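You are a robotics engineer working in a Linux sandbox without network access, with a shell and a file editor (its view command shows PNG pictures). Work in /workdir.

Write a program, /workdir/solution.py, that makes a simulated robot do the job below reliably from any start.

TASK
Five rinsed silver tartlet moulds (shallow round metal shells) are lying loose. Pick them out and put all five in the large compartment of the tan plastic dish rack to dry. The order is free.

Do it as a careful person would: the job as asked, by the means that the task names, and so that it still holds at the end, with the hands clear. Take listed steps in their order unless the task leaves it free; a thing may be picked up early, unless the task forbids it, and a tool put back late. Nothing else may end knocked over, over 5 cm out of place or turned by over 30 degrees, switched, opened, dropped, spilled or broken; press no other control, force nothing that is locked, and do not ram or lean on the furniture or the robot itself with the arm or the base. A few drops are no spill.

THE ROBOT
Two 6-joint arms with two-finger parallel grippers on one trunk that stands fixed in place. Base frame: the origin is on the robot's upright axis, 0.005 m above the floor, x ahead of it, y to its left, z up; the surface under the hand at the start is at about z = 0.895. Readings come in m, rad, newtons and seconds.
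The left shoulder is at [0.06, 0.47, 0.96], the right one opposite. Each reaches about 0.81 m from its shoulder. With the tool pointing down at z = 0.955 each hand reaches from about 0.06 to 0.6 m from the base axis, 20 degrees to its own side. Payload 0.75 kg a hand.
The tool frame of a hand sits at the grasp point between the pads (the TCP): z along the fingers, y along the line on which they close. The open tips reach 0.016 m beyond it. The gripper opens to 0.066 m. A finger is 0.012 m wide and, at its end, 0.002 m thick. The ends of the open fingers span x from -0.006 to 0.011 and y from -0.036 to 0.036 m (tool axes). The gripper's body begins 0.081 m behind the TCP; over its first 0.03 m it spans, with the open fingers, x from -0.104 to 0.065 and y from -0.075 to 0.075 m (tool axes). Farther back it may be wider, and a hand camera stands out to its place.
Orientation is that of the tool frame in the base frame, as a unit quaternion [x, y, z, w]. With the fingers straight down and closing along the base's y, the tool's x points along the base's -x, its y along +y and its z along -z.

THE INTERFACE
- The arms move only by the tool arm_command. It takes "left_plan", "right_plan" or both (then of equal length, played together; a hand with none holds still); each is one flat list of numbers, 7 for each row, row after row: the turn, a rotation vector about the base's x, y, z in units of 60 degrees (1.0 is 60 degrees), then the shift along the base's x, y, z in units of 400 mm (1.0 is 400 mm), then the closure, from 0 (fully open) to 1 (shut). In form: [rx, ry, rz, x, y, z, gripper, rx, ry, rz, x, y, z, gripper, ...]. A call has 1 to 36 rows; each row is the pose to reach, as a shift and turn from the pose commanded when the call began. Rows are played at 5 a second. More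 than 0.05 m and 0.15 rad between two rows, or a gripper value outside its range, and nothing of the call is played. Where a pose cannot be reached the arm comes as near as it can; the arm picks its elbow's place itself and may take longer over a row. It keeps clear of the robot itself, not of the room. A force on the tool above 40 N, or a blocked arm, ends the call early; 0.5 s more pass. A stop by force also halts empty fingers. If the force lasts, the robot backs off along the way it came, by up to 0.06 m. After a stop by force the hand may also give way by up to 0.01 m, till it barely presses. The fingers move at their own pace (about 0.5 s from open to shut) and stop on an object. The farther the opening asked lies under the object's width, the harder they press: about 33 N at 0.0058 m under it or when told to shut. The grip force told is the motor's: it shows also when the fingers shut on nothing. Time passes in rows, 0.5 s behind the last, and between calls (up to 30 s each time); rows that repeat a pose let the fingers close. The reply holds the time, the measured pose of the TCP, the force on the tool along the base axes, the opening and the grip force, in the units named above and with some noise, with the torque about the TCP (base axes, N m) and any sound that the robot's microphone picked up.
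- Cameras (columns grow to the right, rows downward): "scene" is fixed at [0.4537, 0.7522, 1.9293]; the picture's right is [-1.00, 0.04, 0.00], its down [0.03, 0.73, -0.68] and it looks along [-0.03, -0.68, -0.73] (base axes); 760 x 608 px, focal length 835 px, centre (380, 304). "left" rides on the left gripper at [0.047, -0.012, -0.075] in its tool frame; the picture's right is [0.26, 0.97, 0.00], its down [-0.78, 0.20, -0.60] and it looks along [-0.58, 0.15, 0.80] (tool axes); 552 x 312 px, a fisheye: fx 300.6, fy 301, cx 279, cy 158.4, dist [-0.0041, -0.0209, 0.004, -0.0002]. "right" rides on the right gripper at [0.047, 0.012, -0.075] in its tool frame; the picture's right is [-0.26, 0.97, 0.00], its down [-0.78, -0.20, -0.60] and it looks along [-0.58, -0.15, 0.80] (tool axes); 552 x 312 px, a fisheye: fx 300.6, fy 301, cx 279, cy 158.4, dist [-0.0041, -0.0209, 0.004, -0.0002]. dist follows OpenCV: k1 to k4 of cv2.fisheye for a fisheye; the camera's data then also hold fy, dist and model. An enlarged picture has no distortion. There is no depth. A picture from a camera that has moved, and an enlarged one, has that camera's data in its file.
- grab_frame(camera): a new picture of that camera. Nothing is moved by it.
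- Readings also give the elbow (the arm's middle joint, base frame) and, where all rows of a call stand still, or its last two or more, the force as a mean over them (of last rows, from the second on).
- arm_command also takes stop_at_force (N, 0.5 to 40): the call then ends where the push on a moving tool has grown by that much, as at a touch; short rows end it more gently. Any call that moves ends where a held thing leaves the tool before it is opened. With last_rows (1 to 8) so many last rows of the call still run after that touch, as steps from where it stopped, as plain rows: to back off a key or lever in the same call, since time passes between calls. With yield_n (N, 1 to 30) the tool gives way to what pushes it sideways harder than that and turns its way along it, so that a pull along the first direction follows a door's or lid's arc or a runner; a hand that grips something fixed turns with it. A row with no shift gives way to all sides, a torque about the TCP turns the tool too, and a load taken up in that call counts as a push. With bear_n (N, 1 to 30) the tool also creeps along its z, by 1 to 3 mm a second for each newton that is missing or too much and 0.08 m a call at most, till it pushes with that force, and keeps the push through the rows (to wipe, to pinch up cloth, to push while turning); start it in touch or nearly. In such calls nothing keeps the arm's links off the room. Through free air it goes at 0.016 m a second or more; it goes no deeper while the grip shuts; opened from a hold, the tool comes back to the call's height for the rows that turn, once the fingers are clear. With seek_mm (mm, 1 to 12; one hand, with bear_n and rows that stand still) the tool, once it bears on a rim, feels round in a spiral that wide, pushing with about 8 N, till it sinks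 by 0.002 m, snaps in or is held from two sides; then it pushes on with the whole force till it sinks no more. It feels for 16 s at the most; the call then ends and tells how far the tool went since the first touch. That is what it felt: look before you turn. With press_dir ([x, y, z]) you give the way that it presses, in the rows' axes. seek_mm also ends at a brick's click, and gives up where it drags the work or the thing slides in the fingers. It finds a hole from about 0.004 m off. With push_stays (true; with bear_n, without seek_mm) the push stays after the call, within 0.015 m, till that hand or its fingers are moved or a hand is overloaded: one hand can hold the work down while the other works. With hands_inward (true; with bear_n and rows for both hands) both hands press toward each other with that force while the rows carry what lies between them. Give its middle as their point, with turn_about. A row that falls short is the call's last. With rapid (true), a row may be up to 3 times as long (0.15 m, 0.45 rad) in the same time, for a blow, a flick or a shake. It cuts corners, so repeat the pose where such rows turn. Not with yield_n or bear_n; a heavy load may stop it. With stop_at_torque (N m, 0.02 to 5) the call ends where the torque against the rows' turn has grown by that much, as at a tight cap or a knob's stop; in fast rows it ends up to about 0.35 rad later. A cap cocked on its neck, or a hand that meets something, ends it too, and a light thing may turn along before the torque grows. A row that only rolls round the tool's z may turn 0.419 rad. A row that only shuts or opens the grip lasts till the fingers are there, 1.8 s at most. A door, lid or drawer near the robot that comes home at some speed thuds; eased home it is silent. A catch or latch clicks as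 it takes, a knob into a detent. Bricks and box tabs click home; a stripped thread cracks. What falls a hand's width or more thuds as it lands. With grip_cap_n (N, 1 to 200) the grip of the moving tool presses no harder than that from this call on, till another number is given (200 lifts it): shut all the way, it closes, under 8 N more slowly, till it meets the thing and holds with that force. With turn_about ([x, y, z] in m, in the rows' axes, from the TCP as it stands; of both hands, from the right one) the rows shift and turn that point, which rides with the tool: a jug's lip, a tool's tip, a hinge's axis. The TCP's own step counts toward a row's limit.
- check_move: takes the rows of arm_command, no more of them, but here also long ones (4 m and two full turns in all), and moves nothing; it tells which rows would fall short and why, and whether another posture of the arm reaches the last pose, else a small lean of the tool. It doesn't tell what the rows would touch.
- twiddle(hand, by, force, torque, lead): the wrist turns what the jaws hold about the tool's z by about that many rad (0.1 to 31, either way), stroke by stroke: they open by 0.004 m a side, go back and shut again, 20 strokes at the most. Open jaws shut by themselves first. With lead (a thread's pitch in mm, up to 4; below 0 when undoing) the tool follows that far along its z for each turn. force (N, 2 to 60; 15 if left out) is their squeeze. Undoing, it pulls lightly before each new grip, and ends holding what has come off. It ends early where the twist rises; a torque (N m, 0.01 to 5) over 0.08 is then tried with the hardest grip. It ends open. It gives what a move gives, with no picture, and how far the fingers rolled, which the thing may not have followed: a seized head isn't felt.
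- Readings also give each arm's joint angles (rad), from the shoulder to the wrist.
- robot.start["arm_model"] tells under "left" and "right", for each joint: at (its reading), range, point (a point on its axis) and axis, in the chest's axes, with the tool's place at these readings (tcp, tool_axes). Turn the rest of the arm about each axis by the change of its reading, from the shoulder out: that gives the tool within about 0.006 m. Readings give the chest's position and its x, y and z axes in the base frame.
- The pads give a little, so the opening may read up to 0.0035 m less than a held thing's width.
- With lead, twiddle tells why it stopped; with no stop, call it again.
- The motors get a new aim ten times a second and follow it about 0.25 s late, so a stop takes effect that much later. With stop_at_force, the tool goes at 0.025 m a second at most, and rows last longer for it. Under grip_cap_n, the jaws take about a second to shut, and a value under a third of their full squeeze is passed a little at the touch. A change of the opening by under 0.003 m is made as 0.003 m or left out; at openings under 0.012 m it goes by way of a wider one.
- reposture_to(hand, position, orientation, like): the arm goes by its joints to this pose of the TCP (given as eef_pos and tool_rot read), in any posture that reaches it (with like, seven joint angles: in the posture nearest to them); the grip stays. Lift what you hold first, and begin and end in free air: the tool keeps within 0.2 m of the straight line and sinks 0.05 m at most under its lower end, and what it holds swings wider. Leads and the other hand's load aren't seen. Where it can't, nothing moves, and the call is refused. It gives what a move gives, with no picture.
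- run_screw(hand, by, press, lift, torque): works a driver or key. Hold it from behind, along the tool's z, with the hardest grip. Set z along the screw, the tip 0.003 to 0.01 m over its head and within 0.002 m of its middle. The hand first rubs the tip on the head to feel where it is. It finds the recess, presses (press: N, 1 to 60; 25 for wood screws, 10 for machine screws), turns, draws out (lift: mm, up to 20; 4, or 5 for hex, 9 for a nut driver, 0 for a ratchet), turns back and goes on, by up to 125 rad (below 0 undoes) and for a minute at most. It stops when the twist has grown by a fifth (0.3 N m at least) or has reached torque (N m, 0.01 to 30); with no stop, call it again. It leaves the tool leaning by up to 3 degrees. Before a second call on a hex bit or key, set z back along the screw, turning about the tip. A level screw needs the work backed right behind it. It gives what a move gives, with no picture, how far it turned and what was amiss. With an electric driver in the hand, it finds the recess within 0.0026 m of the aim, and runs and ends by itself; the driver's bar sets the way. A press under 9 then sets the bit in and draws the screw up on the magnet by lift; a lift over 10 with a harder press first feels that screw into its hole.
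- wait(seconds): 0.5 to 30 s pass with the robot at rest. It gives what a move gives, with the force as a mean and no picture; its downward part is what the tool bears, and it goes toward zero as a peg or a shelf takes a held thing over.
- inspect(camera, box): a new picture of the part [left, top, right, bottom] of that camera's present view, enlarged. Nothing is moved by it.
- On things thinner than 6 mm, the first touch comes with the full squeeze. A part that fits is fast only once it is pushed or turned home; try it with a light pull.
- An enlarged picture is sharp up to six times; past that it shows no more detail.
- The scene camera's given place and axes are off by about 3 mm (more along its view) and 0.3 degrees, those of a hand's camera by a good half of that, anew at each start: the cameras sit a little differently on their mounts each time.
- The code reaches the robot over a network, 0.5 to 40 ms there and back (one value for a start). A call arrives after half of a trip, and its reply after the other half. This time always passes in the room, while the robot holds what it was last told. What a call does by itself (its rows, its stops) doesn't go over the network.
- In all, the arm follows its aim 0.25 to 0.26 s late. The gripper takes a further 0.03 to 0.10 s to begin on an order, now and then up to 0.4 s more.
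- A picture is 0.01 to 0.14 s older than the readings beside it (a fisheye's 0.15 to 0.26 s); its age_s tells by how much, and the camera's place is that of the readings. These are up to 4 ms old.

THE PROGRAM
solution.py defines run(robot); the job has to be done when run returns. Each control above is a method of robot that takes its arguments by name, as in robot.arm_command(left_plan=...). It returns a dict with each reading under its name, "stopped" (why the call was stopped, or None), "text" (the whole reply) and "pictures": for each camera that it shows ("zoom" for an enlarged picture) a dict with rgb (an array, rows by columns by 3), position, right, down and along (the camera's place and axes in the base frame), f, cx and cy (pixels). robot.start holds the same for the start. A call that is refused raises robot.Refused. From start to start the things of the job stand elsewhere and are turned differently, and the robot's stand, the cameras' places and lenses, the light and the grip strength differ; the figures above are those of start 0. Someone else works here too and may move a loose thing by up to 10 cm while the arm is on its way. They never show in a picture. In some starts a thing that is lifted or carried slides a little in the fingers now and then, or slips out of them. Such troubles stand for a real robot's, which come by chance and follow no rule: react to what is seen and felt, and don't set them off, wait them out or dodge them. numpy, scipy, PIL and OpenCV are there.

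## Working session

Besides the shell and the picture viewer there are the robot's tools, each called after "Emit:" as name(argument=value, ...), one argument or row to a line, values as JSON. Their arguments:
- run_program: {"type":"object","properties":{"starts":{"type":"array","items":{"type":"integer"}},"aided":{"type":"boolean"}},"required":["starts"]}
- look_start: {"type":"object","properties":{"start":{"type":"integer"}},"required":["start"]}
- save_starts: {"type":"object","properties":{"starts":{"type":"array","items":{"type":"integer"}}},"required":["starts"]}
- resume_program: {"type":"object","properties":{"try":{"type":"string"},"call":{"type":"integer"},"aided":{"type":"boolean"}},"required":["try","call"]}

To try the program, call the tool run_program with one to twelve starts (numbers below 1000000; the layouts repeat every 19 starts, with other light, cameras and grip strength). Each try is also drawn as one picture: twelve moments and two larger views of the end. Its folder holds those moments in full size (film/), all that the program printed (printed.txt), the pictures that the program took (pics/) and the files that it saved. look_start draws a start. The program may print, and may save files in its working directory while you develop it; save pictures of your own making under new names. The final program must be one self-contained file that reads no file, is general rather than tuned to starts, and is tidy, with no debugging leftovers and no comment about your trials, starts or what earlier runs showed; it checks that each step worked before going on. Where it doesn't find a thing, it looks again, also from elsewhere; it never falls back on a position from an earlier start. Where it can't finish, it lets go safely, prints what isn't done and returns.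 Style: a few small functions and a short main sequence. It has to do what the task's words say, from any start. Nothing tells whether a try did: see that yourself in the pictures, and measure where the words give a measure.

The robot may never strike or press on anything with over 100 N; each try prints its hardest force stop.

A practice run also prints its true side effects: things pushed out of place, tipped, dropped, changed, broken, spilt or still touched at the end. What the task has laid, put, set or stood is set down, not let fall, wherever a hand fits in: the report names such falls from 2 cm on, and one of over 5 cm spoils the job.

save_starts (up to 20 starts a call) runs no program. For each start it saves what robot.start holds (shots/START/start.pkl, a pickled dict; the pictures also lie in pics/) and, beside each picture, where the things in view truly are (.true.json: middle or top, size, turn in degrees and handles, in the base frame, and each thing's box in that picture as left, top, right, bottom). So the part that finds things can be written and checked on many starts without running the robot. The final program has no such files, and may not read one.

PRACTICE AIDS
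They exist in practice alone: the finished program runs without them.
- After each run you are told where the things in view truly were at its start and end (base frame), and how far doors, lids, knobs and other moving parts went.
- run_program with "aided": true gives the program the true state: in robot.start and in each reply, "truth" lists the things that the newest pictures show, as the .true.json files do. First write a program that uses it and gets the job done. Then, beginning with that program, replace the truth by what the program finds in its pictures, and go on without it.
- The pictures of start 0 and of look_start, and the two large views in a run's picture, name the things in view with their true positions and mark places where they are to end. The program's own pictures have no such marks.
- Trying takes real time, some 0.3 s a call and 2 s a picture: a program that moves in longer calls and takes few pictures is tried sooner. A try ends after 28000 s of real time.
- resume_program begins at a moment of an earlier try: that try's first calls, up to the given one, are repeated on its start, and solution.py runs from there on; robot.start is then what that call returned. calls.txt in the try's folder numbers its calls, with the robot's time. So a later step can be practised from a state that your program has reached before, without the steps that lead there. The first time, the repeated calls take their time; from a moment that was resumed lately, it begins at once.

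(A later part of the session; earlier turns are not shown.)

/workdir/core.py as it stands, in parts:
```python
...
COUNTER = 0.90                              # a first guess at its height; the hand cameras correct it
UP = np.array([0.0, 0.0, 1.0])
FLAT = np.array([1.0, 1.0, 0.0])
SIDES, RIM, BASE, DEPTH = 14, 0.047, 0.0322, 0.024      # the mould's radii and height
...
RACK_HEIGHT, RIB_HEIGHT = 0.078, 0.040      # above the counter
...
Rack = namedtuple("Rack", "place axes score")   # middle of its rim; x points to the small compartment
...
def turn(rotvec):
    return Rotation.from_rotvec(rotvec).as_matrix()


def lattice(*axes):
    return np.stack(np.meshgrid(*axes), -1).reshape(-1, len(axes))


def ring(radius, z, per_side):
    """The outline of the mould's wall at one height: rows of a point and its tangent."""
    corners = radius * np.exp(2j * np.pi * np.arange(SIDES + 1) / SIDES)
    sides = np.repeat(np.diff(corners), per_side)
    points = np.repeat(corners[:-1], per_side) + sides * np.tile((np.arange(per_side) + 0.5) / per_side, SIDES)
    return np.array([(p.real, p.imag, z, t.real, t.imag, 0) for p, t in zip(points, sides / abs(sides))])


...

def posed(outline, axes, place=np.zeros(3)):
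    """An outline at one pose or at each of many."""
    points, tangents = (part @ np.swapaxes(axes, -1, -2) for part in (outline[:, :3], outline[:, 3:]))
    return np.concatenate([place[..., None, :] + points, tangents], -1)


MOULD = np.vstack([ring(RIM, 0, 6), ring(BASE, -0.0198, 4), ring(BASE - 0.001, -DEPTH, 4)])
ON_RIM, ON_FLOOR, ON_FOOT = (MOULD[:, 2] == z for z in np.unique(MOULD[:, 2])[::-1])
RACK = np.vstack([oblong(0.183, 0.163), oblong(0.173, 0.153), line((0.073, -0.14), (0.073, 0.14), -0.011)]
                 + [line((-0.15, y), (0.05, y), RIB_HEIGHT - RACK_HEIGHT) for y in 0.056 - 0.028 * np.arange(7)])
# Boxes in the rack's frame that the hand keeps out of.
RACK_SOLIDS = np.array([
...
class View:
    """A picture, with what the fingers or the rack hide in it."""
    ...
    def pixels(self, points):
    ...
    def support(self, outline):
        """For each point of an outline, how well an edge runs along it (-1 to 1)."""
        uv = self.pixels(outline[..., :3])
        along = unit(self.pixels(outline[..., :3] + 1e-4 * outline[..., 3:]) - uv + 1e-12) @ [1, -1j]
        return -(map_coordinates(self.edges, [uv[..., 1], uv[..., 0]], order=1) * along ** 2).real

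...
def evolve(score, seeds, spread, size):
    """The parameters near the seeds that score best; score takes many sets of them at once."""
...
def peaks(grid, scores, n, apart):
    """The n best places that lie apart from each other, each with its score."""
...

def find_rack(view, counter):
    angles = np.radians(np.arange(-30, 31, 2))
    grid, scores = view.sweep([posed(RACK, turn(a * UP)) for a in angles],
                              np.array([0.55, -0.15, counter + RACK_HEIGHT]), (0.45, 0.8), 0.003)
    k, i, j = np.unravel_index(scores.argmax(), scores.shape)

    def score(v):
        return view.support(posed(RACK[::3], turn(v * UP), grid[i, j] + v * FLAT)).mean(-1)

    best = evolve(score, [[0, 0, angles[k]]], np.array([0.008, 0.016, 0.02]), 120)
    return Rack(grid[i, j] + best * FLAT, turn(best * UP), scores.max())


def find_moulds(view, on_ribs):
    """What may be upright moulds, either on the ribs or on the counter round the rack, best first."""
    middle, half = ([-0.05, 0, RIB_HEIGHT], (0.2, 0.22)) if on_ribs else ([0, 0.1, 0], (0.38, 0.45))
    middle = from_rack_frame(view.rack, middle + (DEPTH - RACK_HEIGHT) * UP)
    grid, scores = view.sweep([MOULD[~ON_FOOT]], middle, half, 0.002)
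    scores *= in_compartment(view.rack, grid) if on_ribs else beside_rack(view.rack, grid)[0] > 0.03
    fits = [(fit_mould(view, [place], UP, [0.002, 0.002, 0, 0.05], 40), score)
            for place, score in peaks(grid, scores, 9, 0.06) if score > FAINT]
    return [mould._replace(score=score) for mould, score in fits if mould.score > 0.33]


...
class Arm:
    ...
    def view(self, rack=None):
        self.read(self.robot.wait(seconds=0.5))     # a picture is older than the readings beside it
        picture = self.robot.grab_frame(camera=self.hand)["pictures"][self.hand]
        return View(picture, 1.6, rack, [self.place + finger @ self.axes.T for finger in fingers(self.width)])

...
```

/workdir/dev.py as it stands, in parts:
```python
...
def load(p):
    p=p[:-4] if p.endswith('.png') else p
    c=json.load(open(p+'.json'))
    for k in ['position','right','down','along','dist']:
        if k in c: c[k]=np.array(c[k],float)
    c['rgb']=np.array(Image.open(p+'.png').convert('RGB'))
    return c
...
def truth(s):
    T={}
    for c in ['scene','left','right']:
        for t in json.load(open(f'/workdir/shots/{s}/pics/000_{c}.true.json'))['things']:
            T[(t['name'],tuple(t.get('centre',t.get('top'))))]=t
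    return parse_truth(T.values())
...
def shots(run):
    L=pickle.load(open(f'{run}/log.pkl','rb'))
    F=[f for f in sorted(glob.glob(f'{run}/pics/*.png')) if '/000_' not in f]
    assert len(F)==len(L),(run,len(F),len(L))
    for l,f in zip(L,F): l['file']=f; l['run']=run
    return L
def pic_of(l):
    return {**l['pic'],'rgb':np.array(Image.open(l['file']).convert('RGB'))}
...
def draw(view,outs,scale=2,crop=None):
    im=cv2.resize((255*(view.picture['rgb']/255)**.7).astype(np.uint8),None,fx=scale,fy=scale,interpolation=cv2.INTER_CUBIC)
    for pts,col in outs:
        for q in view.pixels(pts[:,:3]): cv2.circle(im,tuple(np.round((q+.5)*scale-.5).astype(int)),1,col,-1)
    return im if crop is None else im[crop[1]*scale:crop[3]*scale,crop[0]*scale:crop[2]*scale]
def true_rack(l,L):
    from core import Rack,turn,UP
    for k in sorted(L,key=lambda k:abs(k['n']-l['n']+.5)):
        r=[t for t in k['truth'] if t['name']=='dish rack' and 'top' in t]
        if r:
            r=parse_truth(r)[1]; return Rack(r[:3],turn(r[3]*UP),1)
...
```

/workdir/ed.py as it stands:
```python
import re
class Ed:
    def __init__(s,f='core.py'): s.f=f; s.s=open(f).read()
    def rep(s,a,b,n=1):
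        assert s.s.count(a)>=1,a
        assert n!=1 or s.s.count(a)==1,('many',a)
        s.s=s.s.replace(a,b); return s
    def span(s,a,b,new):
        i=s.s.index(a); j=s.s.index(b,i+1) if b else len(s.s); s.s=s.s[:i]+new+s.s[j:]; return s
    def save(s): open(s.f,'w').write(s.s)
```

```bash
cd /workdir && python -c "
import pickle
s=pickle.load(open('shots/0/start.pkl','rb'))
m=s['arm_model']['right']
print(type(m), m.keys() if hasattr(m,'keys') else '')
for j in m['joints']: print(j)
"; cat t4.py; sed -n '/#20[0-9] /,$p' runs/013_start15/log.txt | cut -c1-220
```

```text
<class 'dict'> dict_keys(['at', 'range', 'point', 'axis', 'slides', 'tcp', 'tool_axes'])
from dev import *; import core; from core import *
import time,sys
class Fake:
    def __init__(s,n): s.start=pickle.load(open(f'shots/{n}/start.pkl','rb'))
    def grab_frame(s,camera): return s.start
for s in range(19):
    M,rack=truth(s); job=Job(Fake(s)); job.rack=Rack(rack[:3],turn(rack[3]*UP),1); loose=[Mould(m,UP,1) for m in M]; seq=''; used=set(); t=time.time()
    f=lambda h,p,o:f'{h[0]}{np.degrees(p[4]):.0f}/{min(clearance(p,job.rack,o)*1000,20):.0f}'.replace('/20','').replace('p0','')+(f'!{norm(wrist_of(h,p))*1000:.0f}' if norm(wrist_of(h,p))>.56 else '')
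    try:
      while loose:
        arm,place,pose=job.choose(loose); loose=[m for m in loose if m.place is not place]
        spot,puts=ways_to_put(job.rack,job.racked()); me,g=best_put(puts,arm)
        seq+=' '+f(arm.hand,pose,[m.place for m in loose])+'>'+f(g.hand,puts[g].pose,job.racked())
        room=room_at(spot,job.racked()); job.note_racked(spot); used|={arm,g} if arm!=g else set()
    except Setback as e: seq+=' FAIL'
    H=from_rack_frame(job.rack, np.array([-0.13, np.clip(-job.rack.place[1], -0.05, 0.28), DEPTH + 0.03]))
    print(s,seq,round(room*1000),[g for g in used if not all(reachable(g.hand,backed(passing_pinch(g,H),b)) for b in (0,.06))],round(time.time()-t) if s==0 else '')
   #202 near [483, -1, 1045] sc 0.65 tilt 4 err [-4, 3, 5] ttilt 0
   #205 near [484, -2, 1045] sc 0.61 tilt 4 err [-3, 2, 5] ttilt 0
   #213 held [488, 13, 1035] sc 0.73 tilt 5 err [3, 17, -5] ttilt 2 tool [-3, -45, 38] w 0.0016
   #214 rack [617, -154, 987] 0.55 err [-2, 17, 0]
#214 PUT right [-52, -38, -14] [ 98. -31.]
   #217 rack [618, -179, 987] 0.60 err [-1, -8, 0]
   #219 held [561, -193, 1027] sc 0.71 tilt 0 err [-6, 1, -2] ttilt 3 tool [-2, -34, 19] w 0.0016
the rack has been moved
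   #221 held [561, -193, 1028] sc 0.72 tilt 1 err [-6, 1, -1] ttilt 3 tool [-2, -34, 18] w 0.0016
   #222 rack [618, -179, 987] 0.59 err [-1, -8, 0]
#223 PUT right [-52, -38, -14] [ 96. -31.]
   #226 rack [618, -180, 987] 0.61 err [-1, -9, 0]
   #228 held [561, -218, 1029] sc 0.72 tilt 1 err [-5, 1, -2] ttilt 3 tool [-2, -34, 19] w 0.0016
   #228 reading_error [0, 0, 0] [0.34 0.5  1.   0.66]
   #234 near [570, -216, 971] sc 0.63 tilt 3 err [-5, 3, -2] ttilt 0
   #238 TRUE changed [('tart', [504, -279, 963], 5), ('tart', [575, -218, 961], 0)]
   #238 rack [618, -179, 987] 0.63 err [-1, -7, 0]
   #238 stock loose [] stowed [[18, 50], [-51, -47], [21, -101], [-125, 28], [-125, -112]]
maxF 30Traceback (most recent call last):
  File "<string>", line 6, in <module>
    for j in m['joints']: print(j)
             ~^^^^^^^^^^
KeyError: 'joints'
```

```bash
cd /workdir && python -c "
import pickle
s=pickle.load(open('shots/0/start.pkl','rb'))
print(s['arm_model']['right']['range'])
"; for d in runs/013_*; do echo $d $(grep ' rack \[' $d/log.txt | sed -E 's/.*\] ([0-9.]+) err \[(-?[0-9]+), (-?[0-9]+), .*/\1:\2,\3/' | tr '\n' ' '); done; ls runs runs/013_start15/pics | tr '\n' ' '
```

```text
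[[-3.05433, 3.05433], [-1.81514, 1.22173], [0.0, 0.0], [0.03491, 3.10669], [-3.05433, 3.05433], [-1.8326, 2.19911], [-3.05433, 3.05433]]
runs/013_start1 0.74:3,4 0.73:1,4 0.62:1,4 0.49:1,4 0.69:1,4 0.69:1,5 0.58:1,4 0.45:1,4 0.62:1,5 0.62:1,5 0.53:2,4 0.45:1,4 0.59:1,5 0.58:1,3 0.49:1,3 0.33:11,464 0.53:0,2 0.55:0,1 0.44:0,1 0.36:0,1 0.49:-4,130
runs/013_start10 0.91:-1,1 0.90:-6,-8 0.77:-8,-8 0.86:-5,-8 0.83:-3,-1 0.74:-5,-1 0.71:-2,-1 0.80:-3,-1 0.80:0,6 0.70:-2,5 0.58:0,4 0.74:0,6 0.67:0,5 0.62:-2,5 0.63:-1,4 0.69:0,5 0.59:0,5 0.57:-2,5 0.55:-3,4 0.62:0,5
runs/013_start11 0.79:-8,-19 0.79:-2,4 0.69:-2,4 0.76:-3,4 0.65:-2,4 0.47:-2,5 0.71:-2,4 0.67:-3,3 0.57:-3,4 0.63:-3,3 0.41:142,631 0.60:-2,4 0.62:-1,4 0.41:146,632 0.58:-2,3 0.53:-2,4
runs/013_start12 0.82:1,-1 0.81:-1,-11 0.64:-1,-11 0.76:0,-11 0.75:-1,-6 0.64:-2,-6 0.64:-1,-6 0.73:-1,-6 0.62:-2,-1 0.63:-2,-1 0.62:-2,0 0.70:-2,0 0.58:-2,0 0.57:-2,0 0.57:-1,0 0.62:-1,0 0.63:-1,0 0.44:-1,0 0.55:-1,0 0.56:-1,0 0.54:-1,0
runs/013_start13 0.85:-3,-7 0.86:6,-12 0.68:6,-12 0.81:6,-12 0.81:2,-2 0.75:2,-3 0.59:2,-2 0.75:1,-3 0.76:-4,5 0.69:-4,5 0.62:-4,5 0.73:-4,5 0.73:-4,5 0.66:-4,5 0.53:-4,6 0.68:-4,5 0.68:-4,5 0.63:-3,5 0.58:-4,5 0.60:-3,4
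runs/013_start14 0.86:7,5 0.86:-5,11 0.68:-5,11 0.64:-5,11 0.80:-5,11 0.79:-5,11 0.62:-5,11 0.66:-5,10 0.76:-4,10 0.76:-4,10 0.62:-5,10 0.60:-4,10 0.73:-4,10 0.68:-4,10 0.55:-4,10 0.57:-4,10 0.67:-4,10 0.67:-3,10 0.52:-3,10 0.60:-4,10
runs/013_start15 0.89:-2,-10 0.89:-2,3 0.66:-2,-2 0.84:-2,-4 0.82:-1,-3 0.66:-1,-8 0.72:-1,-7 0.80:-1,-1 0.78:-1,-4 0.67:-1,-11 0.69:-1,-9 0.77:-1,-4 0.67:0,-5 0.60:0,-10 0.67:0,-9 0.70:0,-9 0.66:-1,-4 0.55:-2,17 0.60:-1,-8 0.59:-1,-8 0.61:-1,-9 0.63:-1,-7
runs/013_start2 0.68:9,5 0.67:-4,1 0.63:-1,1 0.44:-4,1 0.62:-4,1 0.62:-4,1 0.52:-1,2 0.52:-4,1 0.58:-4,1 0.58:-4,1 0.53:-1,1 0.40:-4,1 0.53:-4,1 0.54:-3,1 0.45:-1,1 0.40:-4,1 0.47:-3,1 0.43:-3,1 0.43:0,1 0.32:-34,-4 0.38:-3,1
runs/013_start5 0.88:2,4 0.86:-3,3 0.72:-4,4 0.65:-3,4 0.81:-3,4 0.80:-2,6 0.68:-3,6 0.67:-2,5 0.77:-2,6 0.72:-2,3 0.61:-3,4 0.62:-2,3 0.72:-2,3 0.72:-2,4 0.55:-3,4 0.54:-2,4 0.66:-2,4 0.63:-1,3 0.54:-2,3 0.50:-2,3 0.58:-1,4
runs/013_start9 0.78:-3,-6 0.77:0,7 0.58:0,7 0.50:0,7 0.74:0,7 0.75:-1,7 0.59:-1,7 0.43:-1,7 0.69:-1,7 0.69:0,7 0.55:0,7 0.48:0,7 0.67:0,7 0.66:0,9 0.52:0,9 0.62:0,8 0.63:0,7 0.44:0,7 0.43:0,7 0.54:0,7
runs: 002_start0 003_start0 004_start0 004_start8 005_start0 006_start0 007_start1 007_start11 007_start2 007_start3 007_start4 007_start6 007_start7 007_start9 008_start9 009_start0 009_start6 009_start9 010_start6 011_start6 013_start1 013_start10 013_start11 013_start12 013_start13 013_start14 013_start15 013_start2 013_start5 013_start9  runs/013_start15/pics: 000_left.json 000_left.png 000_right.json 000_right.png 000_scene.json 000_scene.png 009_scene.json 009_scene.png 014_right.json 014_right.png 018_right.json 018_right.png 026_right.json 026_right.png 027_scene.json 027_scene.png 031_scene.json 031_scene.png 033_right.json 033_right.png 041_right.json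 041_right.png 046_scene.json 046_scene.png 051_left.json 051_left.png 055_left.json 055_left.png 063_left.json 063_left.png 064_scene.json 064_scene.png 068_left.json 068_left.png 073_right.json 073_right.png 077_right.json 077_right.png 087_right.json 087_right.png 088_scene.json 088_scene.png 092_scene.json 092_scene.png 094_right.json 094_right.png 101_right.json 101_right.png 106_scene.json 106_scene.png 111_left.json 111_left.png 114_left.json 114_left.png 121_left.json 121_left.png 122_scene.json 122_scene.png 125_left.json 125_left.png 130_right.json 130_right.png 133_right.json 133_right.png 142_right.json 142_right.png 143_scene.json 143_scene.png 146_scene.json 146_scene.png 148_right.json 148_right.png 155_right.json 155_right.png 159_scene.json 159_scene.png 163_left.json 163_left.png 167_left.json 167_left.png 173_left.json 173_left.png 174_scene.json 174_scene.png 177_left.json 177_left.png 181_right.json 181_right.png 185_right.json 185_right.png 194_right.json 194_right.png 195_scene.json 195_scene.png 198_scene.json 198_scene.png 200_right.json 200_right.png 206_right.json 206_right.png 211_scene.json 211_scene.png 215_left.json 215_left.png 218_left.json 218_left.png 225_left.json 225_left.png 226_scene.json 226_scene.png 230_left.json 230_left.png 234_right.json 234_right.png 237_right.json 237_right.png 246_right.json 246_right.png 247_scene.json 247_scene.png 250_scene.json 250_scene.png 252_right.json 252_right.png 254_right.json 254_right.png 255_scene.json 255_scene.png 259_scene.json 259_scene.png 261_right.json 261_right.png 267_right.json 267_right.png 271_scene.json 271_scene.png 
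```

```bash
cd /workdir && nproc && cat > t9.py <<'E'
from dev import *; import core; from core import *
import sys
from multiprocessing import Pool
def sweep(view,outline,z):
    angles = np.radians(np.arange(-30, 31, 2))
    return view.sweep([posed(outline, turn(a * UP)) for a in angles],np.array([0.55, -0.15, z]), (0.45, 0.8), 0.003)
def one(run):
    L=shots(run); S=[l for l in L if l['cam']=='scene']; out=[]
    off=S[3]['offset']
    def V(l):
        p=pic_of(l); return View({**p,'position':p['position']+off},0.8)
    r0=find_rack(V(S[0]),COUNTER+off[2]); t0=true_rack(S[0],L)
    rim=RACK[RACK[:,2]>-0.02]
    for l in S:
        v=V(l); t=true_rack(l,L).place-t0.place+r0.place; row=[l['n'],l['by'][-3][:4] if 0 else [b for b in l['by'] if b in('take_stock','put','deliver')][-1][:4]]
        for o in (RACK,rim):
            g,s=sweep(v,o,r0.place[2]); s=s.max(0); d=norm((g-t)*FLAT,axis=-1)
            row+=[s[d<.008].max(),s[(d>.015)&(d<.12)].max(),s[d>.12].max()]
        out.append(row)
    return run,out
if __name__=='__main__':
    R=Pool(4).map(one,sorted(glob.glob('runs/013_*')))
    pickle.dump(R,open('t9.pkl','wb'))
    for run,out in R:
        print(run)
        for k in ('take','deli','put'):
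            A=np.array([r[2:] for r in out if r[1]==k])
            print('  ',k,*[f'| true min {A[:,i].min():.2f} false max {A[:,i+1].max():.2f} {A[:,i+2].max():.2f} margin min {(A[:,i]-A[:,i+1]).min():.2f} med {np.median(A[:,i]-A[:,i+1]):.2f}' for i in range(0,A.shape[1],3)])
E
time python t9.py
```

```text
2
runs/013_start1
   take | true min 0.48 false max 0.58 0.52 margin min 0.11 med 0.14 | true min 0.66 false max 0.56 0.60 margin min 0.11 med 0.16
   deli | true min 0.43 false max 0.57 0.51 margin min 0.07 med 0.11 | true min 0.50 false max 0.55 0.58 margin min 0.04 med 0.12
   put | true min 0.31 false max 0.44 0.34 margin min 0.03 med 0.07 | true min 0.37 false max 0.43 0.44 margin min 0.00 med 0.08
runs/013_start10
   take | true min 0.63 false max 0.74 0.52 margin min 0.09 med 0.13 | true min 0.89 false max 0.75 0.48 margin min 0.15 med 0.17
   deli | true min 0.58 false max 0.73 0.50 margin min 0.06 med 0.10 | true min 0.72 false max 0.73 0.47 margin min 0.10 med 0.14
   put | true min 0.55 false max 0.64 0.47 margin min 0.06 med 0.08 | true min 0.72 false max 0.67 0.49 margin min 0.08 med 0.12
runs/013_start11
   take | true min 0.53 false max 0.68 0.50 margin min 0.10 med 0.11 | true min 0.76 false max 0.63 0.56 margin min 0.14 med 0.16
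   deli | true min 0.33 false max 0.67 0.49 margin min 0.03 med 0.10 | true min 0.42 false max 0.62 0.51 margin min -0.01 med 0.12
   put | true min 0.48 false max 0.67 0.49 margin min 0.02 med 0.06 | true min 0.61 false max 0.60 0.56 margin min 0.01 med 0.14
runs/013_start12
   take | true min 0.54 false max 0.64 0.46 margin min 0.12 med 0.16 | true min 0.79 false max 0.62 0.42 margin min 0.18 med 0.21
   deli | true min 0.45 false max 0.63 0.43 margin min 0.09 med 0.12 | true min 0.61 false max 0.58 0.44 margin min 0.10 med 0.17
   put | true min 0.56 false max 0.56 0.37 margin min 0.08 med 0.09 | true min 0.68 false max 0.58 0.41 margin min 0.10 med 0.16
runs/013_start13
   take | true min 0.60 false max 0.72 0.49 margin min 0.10 med 0.11 | true min 0.85 false max 0.70 0.56 margin min 0.16 med 0.17
   deli | true min 0.62 false max 0.72 0.48 margin min 0.07 med 0.11 | true min 0.77 false max 0.69 0.52 margin min 0.14 med 0.17
   put | true min 0.52 false max 0.61 0.35 margin min 0.07 med 0.07 | true min 0.67 false max 0.64 0.44 margin min 0.12 med 0.12
runs/013_start14
   take | true min 0.61 false max 0.76 0.43 margin min 0.05 med 0.10 | true min 0.86 false max 0.78 0.47 margin min 0.08 med 0.12
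   deli | true min 0.54 false max 0.75 0.41 margin min 0.07 med 0.08 | true min 0.71 false max 0.77 0.46 margin min 0.07 med 0.08
   put | true min 0.51 false max 0.55 0.35 margin min 0.04 med 0.07 | true min 0.71 false max 0.69 0.46 margin min 0.05 med 0.08
runs/013_start15
   take | true min 0.63 false max 0.76 0.51 margin min 0.07 med 0.09 | true min 0.86 false max 0.77 0.48 margin min 0.10 med 0.12
   deli | true min 0.54 false max 0.74 0.48 margin min 0.03 med 0.08 | true min 0.66 false max 0.75 0.48 margin min 0.05 med 0.09
   put | true min 0.60 false max 0.65 0.48 margin min 0.04 med 0.06 | true min 0.70 false max 0.75 0.48 margin min 0.08 med 0.09
runs/013_start2
   take | true min 0.39 false max 0.56 0.41 margin min 0.04 med 0.09 | true min 0.55 false max 0.49 0.45 margin min 0.06 med 0.07
   deli | true min 0.43 false max 0.56 0.41 margin min 0.03 med 0.08 | true min 0.43 false max 0.49 0.45 margin min 0.00 med 0.07
   put | true min 0.32 false max 0.44 0.35 margin min -0.00 med 0.04 | true min 0.41 false max 0.43 0.45 margin min -0.02 med 0.01
runs/013_start5
   take | true min 0.57 false max 0.72 0.42 margin min 0.05 med 0.10 | true min 0.82 false max 0.76 0.51 margin min 0.06 med 0.11
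   deli | true min 0.54 false max 0.71 0.40 margin min 0.07 med 0.12 | true min 0.65 false max 0.73 0.51 margin min 0.07 med 0.14
   put | true min 0.50 false max 0.59 0.36 margin min 0.04 med 0.05 | true min 0.68 false max 0.66 0.51 margin min 0.04 med 0.07
runs/013_start9
   take | true min 0.54 false max 0.64 0.44 margin min 0.08 med 0.11 | true min 0.71 false max 0.61 0.57 margin min 0.11 med 0.12
   deli | true min 0.44 false max 0.64 0.44 margin min 0.04 med 0.11 | true min 0.50 false max 0.61 0.58 margin min 0.02 med 0.11
   put | true min 0.43 false max 0.47 0.41 margin min 0.01 med 0.03 | true min 0.42 false max 0.54 0.58 margin min 0.05 med 0.07
real	4m42.785s
user	8m55.389s
sys	0m14.940s
```

```bash
cd /workdir && python - <<'E'
from dev import *; from core import *
ims=[]
for run,n in (('runs/013_start15',214),('runs/013_start1',251),('runs/013_start2',250),('runs/013_start11',109)):
    L=shots(run); l=[l for l in L if l['n']==n][0]; p=pic_of(l); v=View({**p,'position':p['position']+l['offset']},0.8)
    r=true_rack(l,L); c=v.pixels(r.place).astype(int); x=np.clip(c[0]-190,0,760-380); y=np.clip(c[1]-160,0,608-320)
    ims.append(draw(v,[],2,(x,y,x+380,y+320)))
Image.fromarray(np.vstack([np.hstack(ims[:2]),np.hstack(ims[2:])])).save('pics/v.png')
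E
```

```text
(no output)
```

View /workdir/pics/v.png

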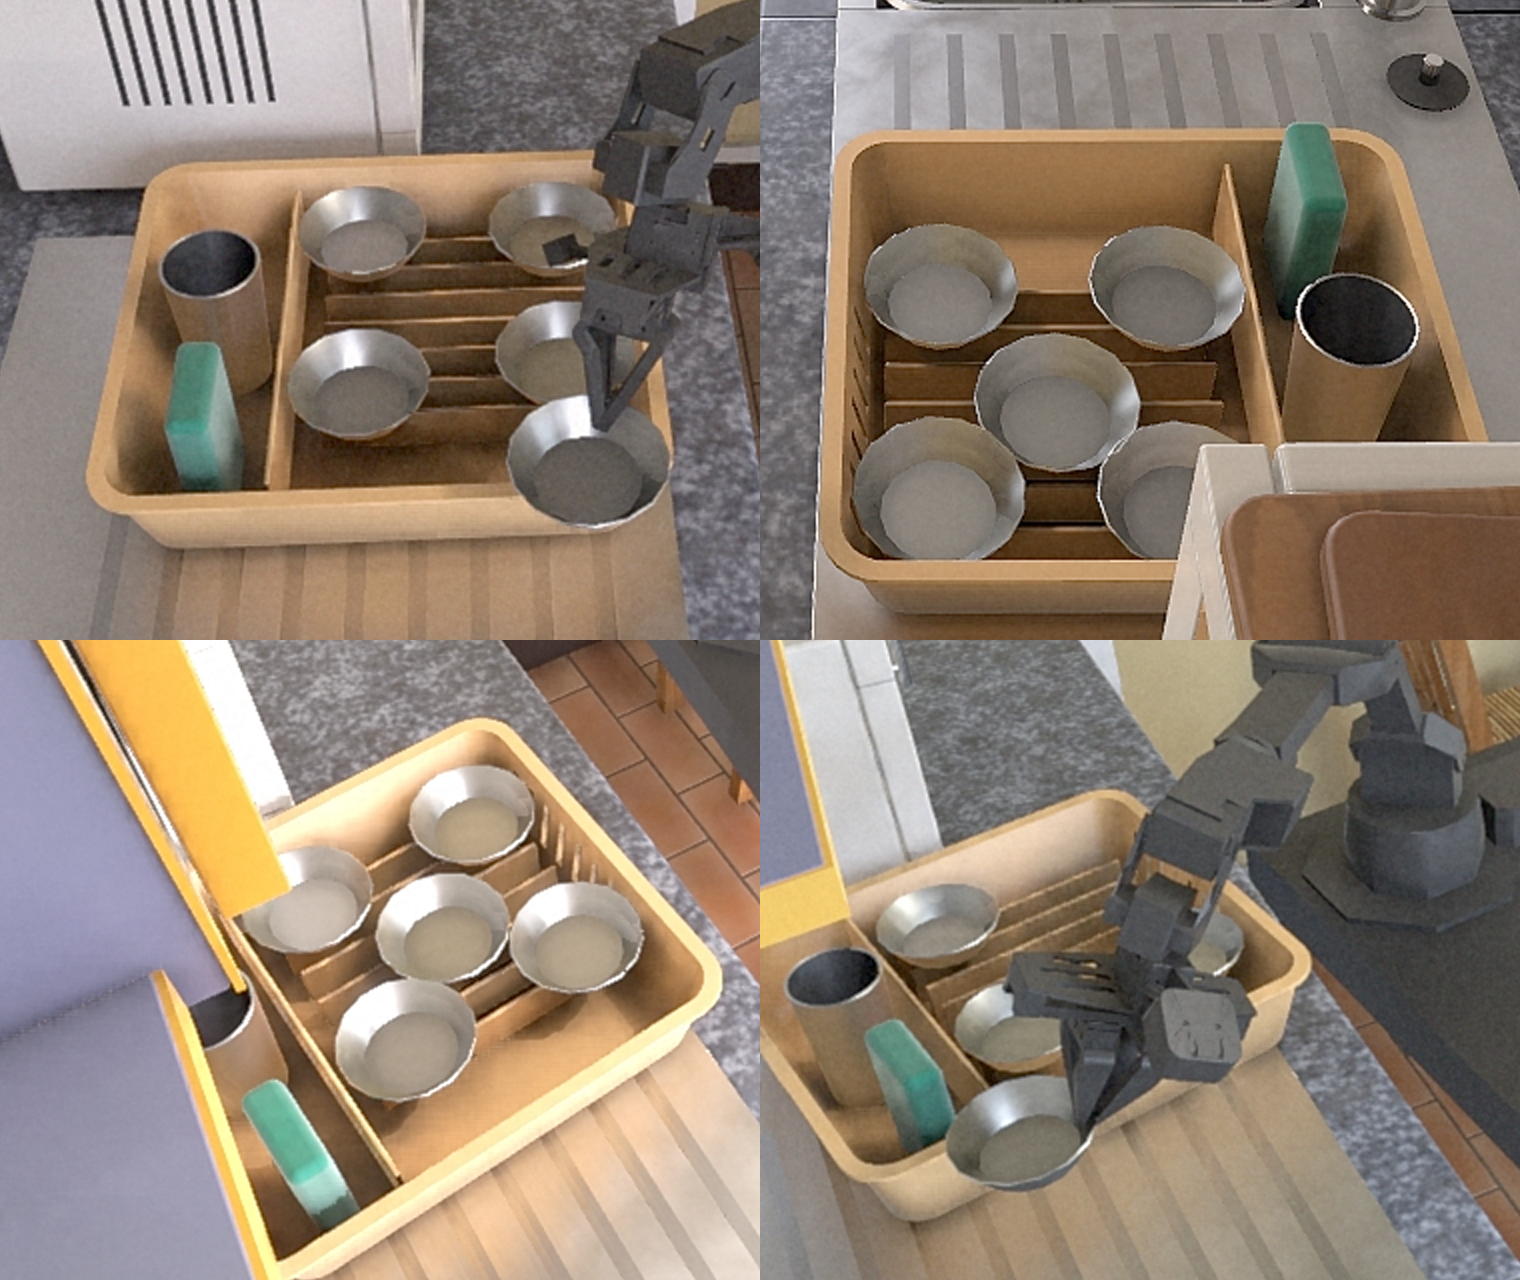

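```bash
cd /workdir && python - <<'E'
from dev import *; from core import *
import os
acc=[];ims=[]
xs=np.arange(-.2,.2,.0005); ys=np.arange(-.18,.18,.0005)
G=lattice(xs,ys,[0]).reshape(len(ys),len(xs),3)
for s in sorted(map(int,os.listdir('shots'))):
    p=pickle.load(open(f'shots/{s}/start.pkl','rb'))['pictures']['scene']; v=View(p,0.8)
    try: M,r=truth(s)
    except Exception: continue
    sc=lambda q: v.support(posed(RACK[::3], turn(q * UP), r[:3] + q * FLAT)).mean(-1)
    b=evolve(sc,[[0,0,r[3]]],np.array([.008,.008,.02]),200)
    if sc(b[None])[0]<.45: continue
    plan=cv2.remap(p['rgb'],v.pixels(r[:3]+b*FLAT+G@turn(b*UP).T).astype(np.float32),None,cv2.INTER_CUBIC)
    ims.append(plan.astype(float))
A=np.median(ims,0); print(len(ims))
A=(255*(A/A.max())**.8).astype(np.uint8); A=cv2.resize(A,None,fx=1.5,fy=1.5)
for cx in(-1,1):
  for cy in (-1,1):
    for R in (.035,.025):
      for a in np.linspace(0,np.pi/2,7):
        x,y=cx*(.148+R*np.cos(a)),cy*(.128+R*np.sin(a)); cv2.circle(A,(int((x+.2)*3000),int((y+.18)*3000)),1,(0,0,255),-1)
Image.fromarray(A).save('pics/v.png')
E
```

```text
31
```

View /workdir/pics/v.png

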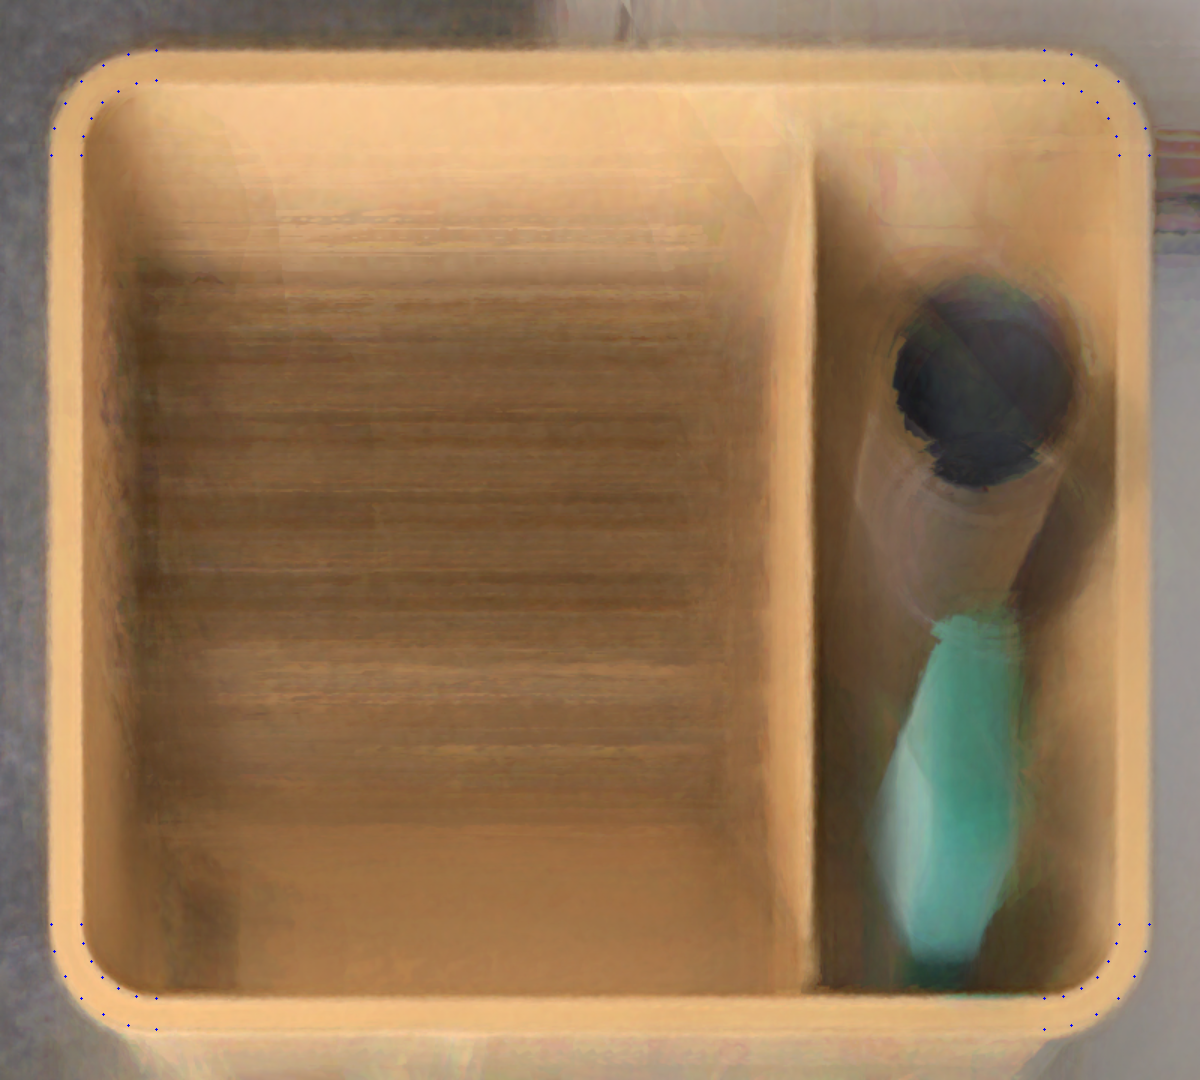

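```bash
cd /workdir && cp core.py core_013.py && python - <<'E'
from ed import Ed
e=Ed()
e.span('def ring(radius','def posed(','''def path(corners, z):
    """A level outline through corners given as x + iy: rows of a point and its tangent."""
    rows = []
    for start, side in zip(corners, np.diff(corners)):
        n, t = max(round(abs(side) / 0.0035), 1), side / abs(side)
        rows += [(p.real, p.imag, z, t.real, t.imag, 0) for p in start + side * (np.arange(n) + 0.5) / n]
    return np.array(rows)


def ring(radius, z):
    return path(radius * np.exp(2j * np.pi * np.arange(SIDES + 1) / SIDES), z)


def oblong(radius):
    """An edge of the rack's rim; the rounded corners, which tell most, get the densest points."""
    around = np.exp(2j * np.pi * np.arange(0.5, 161) / 160)
    return path(radius * around + 0.148 * np.sign(around.real) + 0.128j * np.sign(around.imag), 0)


''')
e.rep('ring(RIM, 0, 6), ring(BASE, -0.0198, 4), ring(BASE - 0.001, -DEPTH, 4)','ring(RIM, 0), ring(BASE, -0.0198), ring(BASE - 0.001, -DEPTH)')
e.span('RACK = np.vstack([oblong','# Boxes in','''RACK = np.vstack([oblong(0.035), oblong(0.025), path([0.073 - 0.14j, 0.073 + 0.14j], -0.011)]
                 + [path([y - 0.15, y + 0.05], RIB_HEIGHT - RACK_HEIGHT) for y in 0.056j - 0.028j * np.arange(7)])
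''')
e.span('def find_rack(','def find_moulds(','''def find_rack(view, middle, half, loyalty=0):
    """The best fitting rack in a level area; a place at the area's middle is favoured by loyalty."""
    angles = np.radians(np.arange(-36, 37, 1.5))
    grid, scores = view.sweep([posed(RACK, turn(a * UP)) for a in angles], middle, half, 0.003)
    scores += loyalty * (norm(grid - middle, axis=-1) < 0.01)
    k, i, j = np.unravel_index(scores.argmax(), scores.shape)

    def score(v):
        return view.support(posed(RACK[::2], turn(v * UP), grid[i, j] + v * FLAT)).mean(-1)

    best = evolve(score, [[0, 0, angles[k]]], np.array([0.003, 0.003, 0.015]), 60)
    return Rack(grid[i, j] + best * FLAT, turn(best * UP), scores.max())


''')
e.save()
E
cat > t10.py <<'E'
from dev import *; import core; from core import *
import os,time
from multiprocessing import Pool
cv2.setNumThreads(1)
angles = np.radians(np.arange(-36, 37, 1.5))
def first(s):
    p=pickle.load(open(f'shots/{s}/start.pkl','rb'))['pictures']['scene']; v=View(p,0.8); M,r=truth(s)
    z=COUNTER+RACK_HEIGHT; t=v.eye+(r[:3]-v.eye)*(z-v.eye[2])/(r[2]-v.eye[2])
    g,sc=v.sweep([posed(RACK, turn(a * UP)) for a in angles],np.array([0.55, -0.15, z]), (0.45, 0.8), 0.003); sc=sc.max(0); d=norm(g-t,axis=-1)
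    i=np.unravel_index((sc*(d<.02)).argmax(),sc.shape); d2=norm(g-g[i],axis=-1)
    return s,round(sc[i],2),round(sc[i]-sc[d2>.012].max(),2),round(d[i]*1000)
def track(run):
    L=shots(run); S=[l for l in L if l['cam']=='scene']; out=[]; off=S[3]['offset']
    V=lambda l:(lambda p:View({**p,'position':p['position']+off},0.8))(pic_of(l))
    r0=find_rack(V(S[0]),np.array([0.55, -0.15, COUNTER+RACK_HEIGHT+off[2]]),(.45,.8)); t0=true_rack(S[0],L)
    for l in S[1:]:
        v=V(l); t=true_rack(l,L).place-t0.place+r0.place
        g,s=v.sweep([posed(RACK, turn(a * UP)) for a in angles],t+np.random.uniform(-.002,.002,3)*FLAT,(.33,.33),0.003); s=s.max(0); d=norm((g-t)*FLAT,axis=-1)
        out.append([s[d<.008].max(),s[d<.008].max()-s[d>.015].max()])
    out=np.array(out); return run,out.min(0).round(2),np.median(out,0).round(2)
if __name__=='__main__':
    P=Pool(2)
    R=P.map(first,sorted(map(int,os.listdir('shots'))))
    print(len(MOULD),len(RACK),[tuple(map(float,r)) for r in sorted(R,key=lambda r:r[2])[:8]],'minscore',min(r[1] for r in R),'maxd',max(r[3] for r in R))
    for r in P.map(track,sorted(glob.glob('runs/013_*'))): print(*r)
E
time OMP_NUM_THREADS=1 python t10.py
```

```text
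196 1425 [(6.0, 0.8, 0.06, 9.0), (18.0, 0.75, 0.07, 7.0), (42.0, 0.62, 0.07, 4.0), (2.0, 0.64, 0.09, 11.0), (4.0, 0.61, 0.09, 13.0), (14.0, 0.79, 0.1, 9.0), (16.0, 0.81, 0.11, 4.0), (23.0, 0.74, 0.11, 15.0)] minscore 0.55 maxd 17
runs/013_start1 [ 0.31 -0.05] [0.57 0.13]
runs/013_start10 [0.55 0.11] [0.7 0.2]
runs/013_start11 [0.39 0.02] [0.58 0.12]
runs/013_start12 [0.51 0.15] [0.66 0.21]
runs/013_start13 [0.54 0.07] [0.69 0.16]
runs/013_start14 [0.57 0.11] [0.7  0.15]
runs/013_start15 [0.47 0.03] [0.64 0.12]
runs/013_start2 [0.32 0.02] [0.48 0.09]
runs/013_start5 [0.53 0.12] [0.67 0.18]
runs/013_start9 [0.44 0.04] [0.6  0.17]
real	3m11.145s
user	5m28.820s
sys	0m7.551s
```

```bash
cd /workdir && cat > t11.py <<'E'
from dev import *; import core; from core import *
import os,time
from multiprocessing import Pool
cv2.setNumThreads(1)
angles = np.radians(np.arange(-36, 37, 1.5))
def cands(v,mid,half,t):
    g,sc=v.sweep([posed(RACK, turn(a * UP)) for a in angles],mid,half, 0.003); k=sc.argmax(0); sc=sc.max(0); out=[]
    for p,s in peaks(g,sc,6,0.012):
        a=angles[k.ravel()[norm(g-p,axis=-1).argmin()]]
        f=lambda q:v.support(posed(RACK[::2], turn(q * UP), p + q * FLAT)).mean(-1)
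        b=evolve(f,[[0,0,a]],np.array([.003,.003,.015]),60); q=p+b*FLAT
        out.append((norm((q-t)*FLAT)<.012,s,f(b[None])[0],*((q-t)[:2]*1000).round()))
    out=np.array(out); T=out[out[:,0]>0]; F=out[out[:,0]==0]
    if not len(T): return np.zeros(6)-1
    return np.array([T[:,1].max(),T[:,1].max()-F[:,1].max(),T[:,2].max(),T[:,2].max()-F[:,2].max(),*F[F[:,2].argmax(),3:]]).round(2)
def first(s):
    p=pickle.load(open(f'shots/{s}/start.pkl','rb'))['pictures']['scene']; v=View(p,0.8); M,r=truth(s)
    z=COUNTER+RACK_HEIGHT; mid=np.array([0.55, -0.15, z])
    return s,cands(v,mid,(.45,.8),find_rack(v,mid,(.45,.8)).place)
def track(run):
    L=shots(run); S=[l for l in L if l['cam']=='scene']; out=[]; off=S[3]['offset']
    V=lambda l:(lambda p:View({**p,'position':p['position']+off},0.8))(pic_of(l))
    r0=find_rack(V(S[0]),np.array([0.55, -0.15, COUNTER+RACK_HEIGHT+off[2]]),(.45,.8)); t0=true_rack(S[0],L)
    for l in S[1:]:
        v=V(l); t=true_rack(l,L).place-t0.place+r0.place
        out.append(cands(v,t+np.random.uniform(-.002,.002,3)*FLAT,(.33,.33),t)[:4])
    out=np.array(out); return run,out.min(0).round(2),np.median(out,0).round(2)
if __name__=='__main__':
    P=Pool(2)
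    R=P.map(first,sorted(map(int,os.listdir('shots'))))
    for r in sorted(R,key=lambda r:r[1][3])[:6]+sorted(R,key=lambda r:r[1][1])[:4]: print(*r)
    for r in P.map(track,[f'runs/013_start{s}' for s in (1,11,15,2,9,13)]): print(*r)
E
time OMP_NUM_THREADS=1 python t11.py
```

```text
multiprocessing.pool.RemoteTraceback: 
"""
Traceback (most recent call last):
  File "/workdir/t11.py", line 19, in first
    return s,cands(v,mid,(.45,.8),find_rack(v,mid,(.45,.8)).place)
             ~~~~~^^^^^^^^^^^^^^^^^^^^^^^^^^^^^^^^^^^^^^^^^^^^^^^^
  File "/workdir/t11.py", line 15, in cands
    return np.array([T[:,1].max(),T[:,1].max()-F[:,1].max(),T[:,2].max(),T[:,2].max()-F[:,2].max(),*F[F[:,2].argmax(),3:]]).round(2)
                                               ~~~~~~~~~~^^
ValueError: zero-size array to reduction operation maximum which has no identity
"""

The above exception was the direct cause of the following exception:

Traceback (most recent call last):
  File "/workdir/t11.py", line 30, in <module>
    R=P.map(first,sorted(map(int,os.listdir('shots'))))
ValueError: zero-size array to reduction operation maximum which has no identity

real	2m11.334s
user	3m56.996s
sys	0m8.533s
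```

```bash
cd /workdir && sed -i 's/peaks(g,sc,6,0.012)/peaks(g,sc,6,0.02)/' t11.py && time OMP_NUM_THREADS=1 python t11.py 2>&1 | tail -20
```

```text
6 [ 0.8   0.2   0.37  0.01  4.   42.  ]
51 [  0.76   0.22   0.29   0.02   7.   -24.  ]
11 [ 0.78  0.14  0.43  0.03 -3.   55.  ]
26 [  0.86   0.28   0.38   0.03 -12.     8.  ]
15 [ 0.84  0.19  0.38  0.04 -1.   27.  ]
58 [  0.73   0.19   0.39   0.05 -18.    -1.  ]
42 [ 0.62  0.1   0.45  0.11  2.   29.  ]
77 [ 0.59  0.11  0.39  0.07 -1.   29.  ]
3 [ 0.56  0.13  0.3   0.07 -7.   56.  ]
37 [  0.59   0.13   0.46   0.16 -20.    82.  ]
runs/013_start1 [ 0.31 -0.05  0.25  0.06] [0.56 0.12 0.44 0.16]
runs/013_start11 [ 0.39  0.02  0.22 -0.  ] [0.59 0.11 0.32 0.03]
runs/013_start15 [ 0.49  0.04  0.26 -0.01] [0.65 0.13 0.31 0.03]
runs/013_start2 [0.32 0.02 0.2  0.03] [0.48 0.1  0.29 0.07]
runs/013_start9 [0.43 0.02 0.3  0.06] [0.61 0.2  0.43 0.14]
runs/013_start13 [0.54 0.14 0.29 0.06] [0.69 0.22 0.4  0.1 ]
real	4m49.521s
user	9m4.267s
sys	0m11.884s
```

```bash
cd /workdir && cat > t12.py <<'E'
from dev import *; import core; from core import *
import os,time
from multiprocessing import Pool
cv2.setNumThreads(1)
angles = np.radians(np.arange(-36, 37, 1.5))
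RIMO=RACK[RACK[:,2]==0]
RIM2=np.vstack([oblong(.0355),oblong(.024)])
def first(s):
    p=pickle.load(open(f'shots/{s}/start.pkl','rb'))['pictures']['scene']; v=View(p,0.8); M,r=truth(s)
    dz=np.random.default_rng(s).uniform(-.007,.007)
    sh=lambda q:v.eye+(q-v.eye)*(1+dz/(q[2]-v.eye[2]))
    t=sh(r[:3]); M=[sh(m) for m in M]
    v.rack=Rack(t,turn(r[3]*UP),1)
    E=[m.place-min(M,key=lambda q:norm(q-m.place)) for m in find_moulds(v,False)]; e=np.median([x for x in E if norm(x)<.03],0)
    g,sc=v.sweep([posed(RACK, turn(a * UP)) for a in angles],t+np.random.uniform(-.002,.002,3)*FLAT,(.3,.3), 0.003)
    k,i,j=np.unravel_index(sc.argmax(),sc.shape); p=g[i,j]; out=[[*(p-t-e)[:2]*1000,np.degrees(angles[k]-r[3]),sc.max()]]
    for O,sp in ((RACK[::2],[.003,.003]),(RACK[::2],[.004,.006]),(RIMO[::2],[.004,.006]),(RIM2[::2],[.004,.006]),(np.vstack([RIM2,RACK[RACK[:,2]<0]])[::2],[.004,.006])):
        f=lambda q:v.support(posed(O, turn(q * UP), p + q * FLAT)).mean(-1)
        b=evolve(f,[[0,0,angles[k]]],np.array([*sp,.015]),90); out.append([*(p+b*FLAT-t-e)[:2]*1000,np.degrees(b[2]-r[3]),f(b[None])[0]])
    return out
if __name__=='__main__':
    S=sorted(map(int,os.listdir('shots'))); R=np.array(Pool(2).map(first,S))
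    for k in range(R.shape[1]): print(k,'mean',R[:,k].mean(0).round(2),'sd',R[:,k].std(0).round(1),'max',abs(R[:,k]).max(0).round(1),np.sort(R[:,k,1].round())[[0,1,2,-3,-2,-1]])
E
time OMP_NUM_THREADS=1 python t12.py 2>&1 | tail -20
```

```text
0 mean [-1.22 -1.03 -0.05  0.6 ] sd [3.6 2.7 0.6 0.1] max [13.2  7.7  1.5  0.8] [-8. -5. -5.  3.  3.  5.]
1 mean [-0.6   0.47 -0.02  0.46] sd [2.3 2.3 0.4 0.1] max [10.3  5.3  1.   0.7] [-4. -4. -4.  4.  4.  5.]
2 mean [-0.58  0.55 -0.02  0.46] sd [2.3 2.3 0.4 0.1] max [10.3  5.4  1.   0.7] [-4. -4. -4.  4.  4.  5.]
3 mean [-0.79 -0.26  0.04  0.42] sd [2.2 3.  0.4 0.1] max [10.1 12.4  0.9  0.7] [-12.  -7.  -4.   4.   4.   4.]
4 mean [-0.97 -0.29  0.02  0.45] sd [2.3 3.1 0.4 0.1] max [11.7 12.7  1.1  0.7] [-13.  -7.  -6.   3.   3.   4.]
5 mean [-0.65  0.68 -0.04  0.49] sd [2.4 2.1 0.4 0.1] max [11.9  5.2  1.   0.7] [-4. -4. -3.  4.  4.  5.]
real	1m11.961s
user	2m18.642s
sys	0m0.564s
```

```bash
cd /workdir && sed -i 's/oblong(0.035), oblong(0.025)/oblong(0.0355), oblong(0.024)/' core.py && cat > t13.py <<'E'
from dev import *; import core; from core import *
from multiprocessing import Pool
cv2.setNumThreads(1)
class F:
    def __init__(s,n): s.start=pickle.load(open(f'shots/{n}/start.pkl','rb'))
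    def grab_frame(s,camera): return s.start
    def wait(s,seconds): return s.start
def first(s):
    M,r=truth(s); o=[s,round(r[1],2)]
    for h in ('right','left'):
        a=Arm(F(s),h); k=find_rack(a.view(),np.array([0.55, -0.15, COUNTER+RACK_HEIGHT]),(.45,.8)); o+=[h[0],round(a.place[1],2),round(k.score,2),((k.place-r[:3])[:2]*1000).round()]
    return o
if __name__=='__main__':
    for o in Pool(2).map(first,range(12)): print(*o)
E
time OMP_NUM_THREADS=1 python t13.py 2>&1 | tail -20
```

```text
0 -0.13 r -0.47 0.35 [146. -48.] l 0.22 0.26 [-35. 180.]
1 -0.09 r -0.47 0.33 [-23.   6.] l 0.22 0.39 [ 5. 15.]
2 -0.12 r -0.47 0.28 [-439. -675.] l 0.21 0.36 [15. 13.]
3 -0.14 r -0.47 0.25 [143. -82.] l 0.2 0.23 [-77. 524.]
4 -0.08 r -0.47 0.34 [ 12. -10.] l 0.23 0.38 [30. 12.]
5 -0.13 r -0.47 0.38 [-12.  12.] l 0.22 0.26 [  2. 194.]
6 -0.09 r -0.47 0.26 [-500. -476.] l 0.2 0.27 [-23. 511.]
7 -0.56 r -0.32 0.39 [-43.  -1.] l 0.47 0.28 [ 276. 1013.]
8 -0.12 r -0.47 0.35 [7. 0.] l 0.22 0.32 [21. 19.]
9 -0.04 r -0.47 0.27 [  83. -745.] l 0.3 0.27 [-41. 178.]
10 -0.17 r -0.47 0.27 [-475. -652.] l 0.13 0.27 [-485.  109.]
11 -0.36 r -0.21 0.48 [26. -7.] l 0.47 0.28 [ 55. 647.]
real	0m34.037s
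user	1m3.720s
sys	0m3.233s
```

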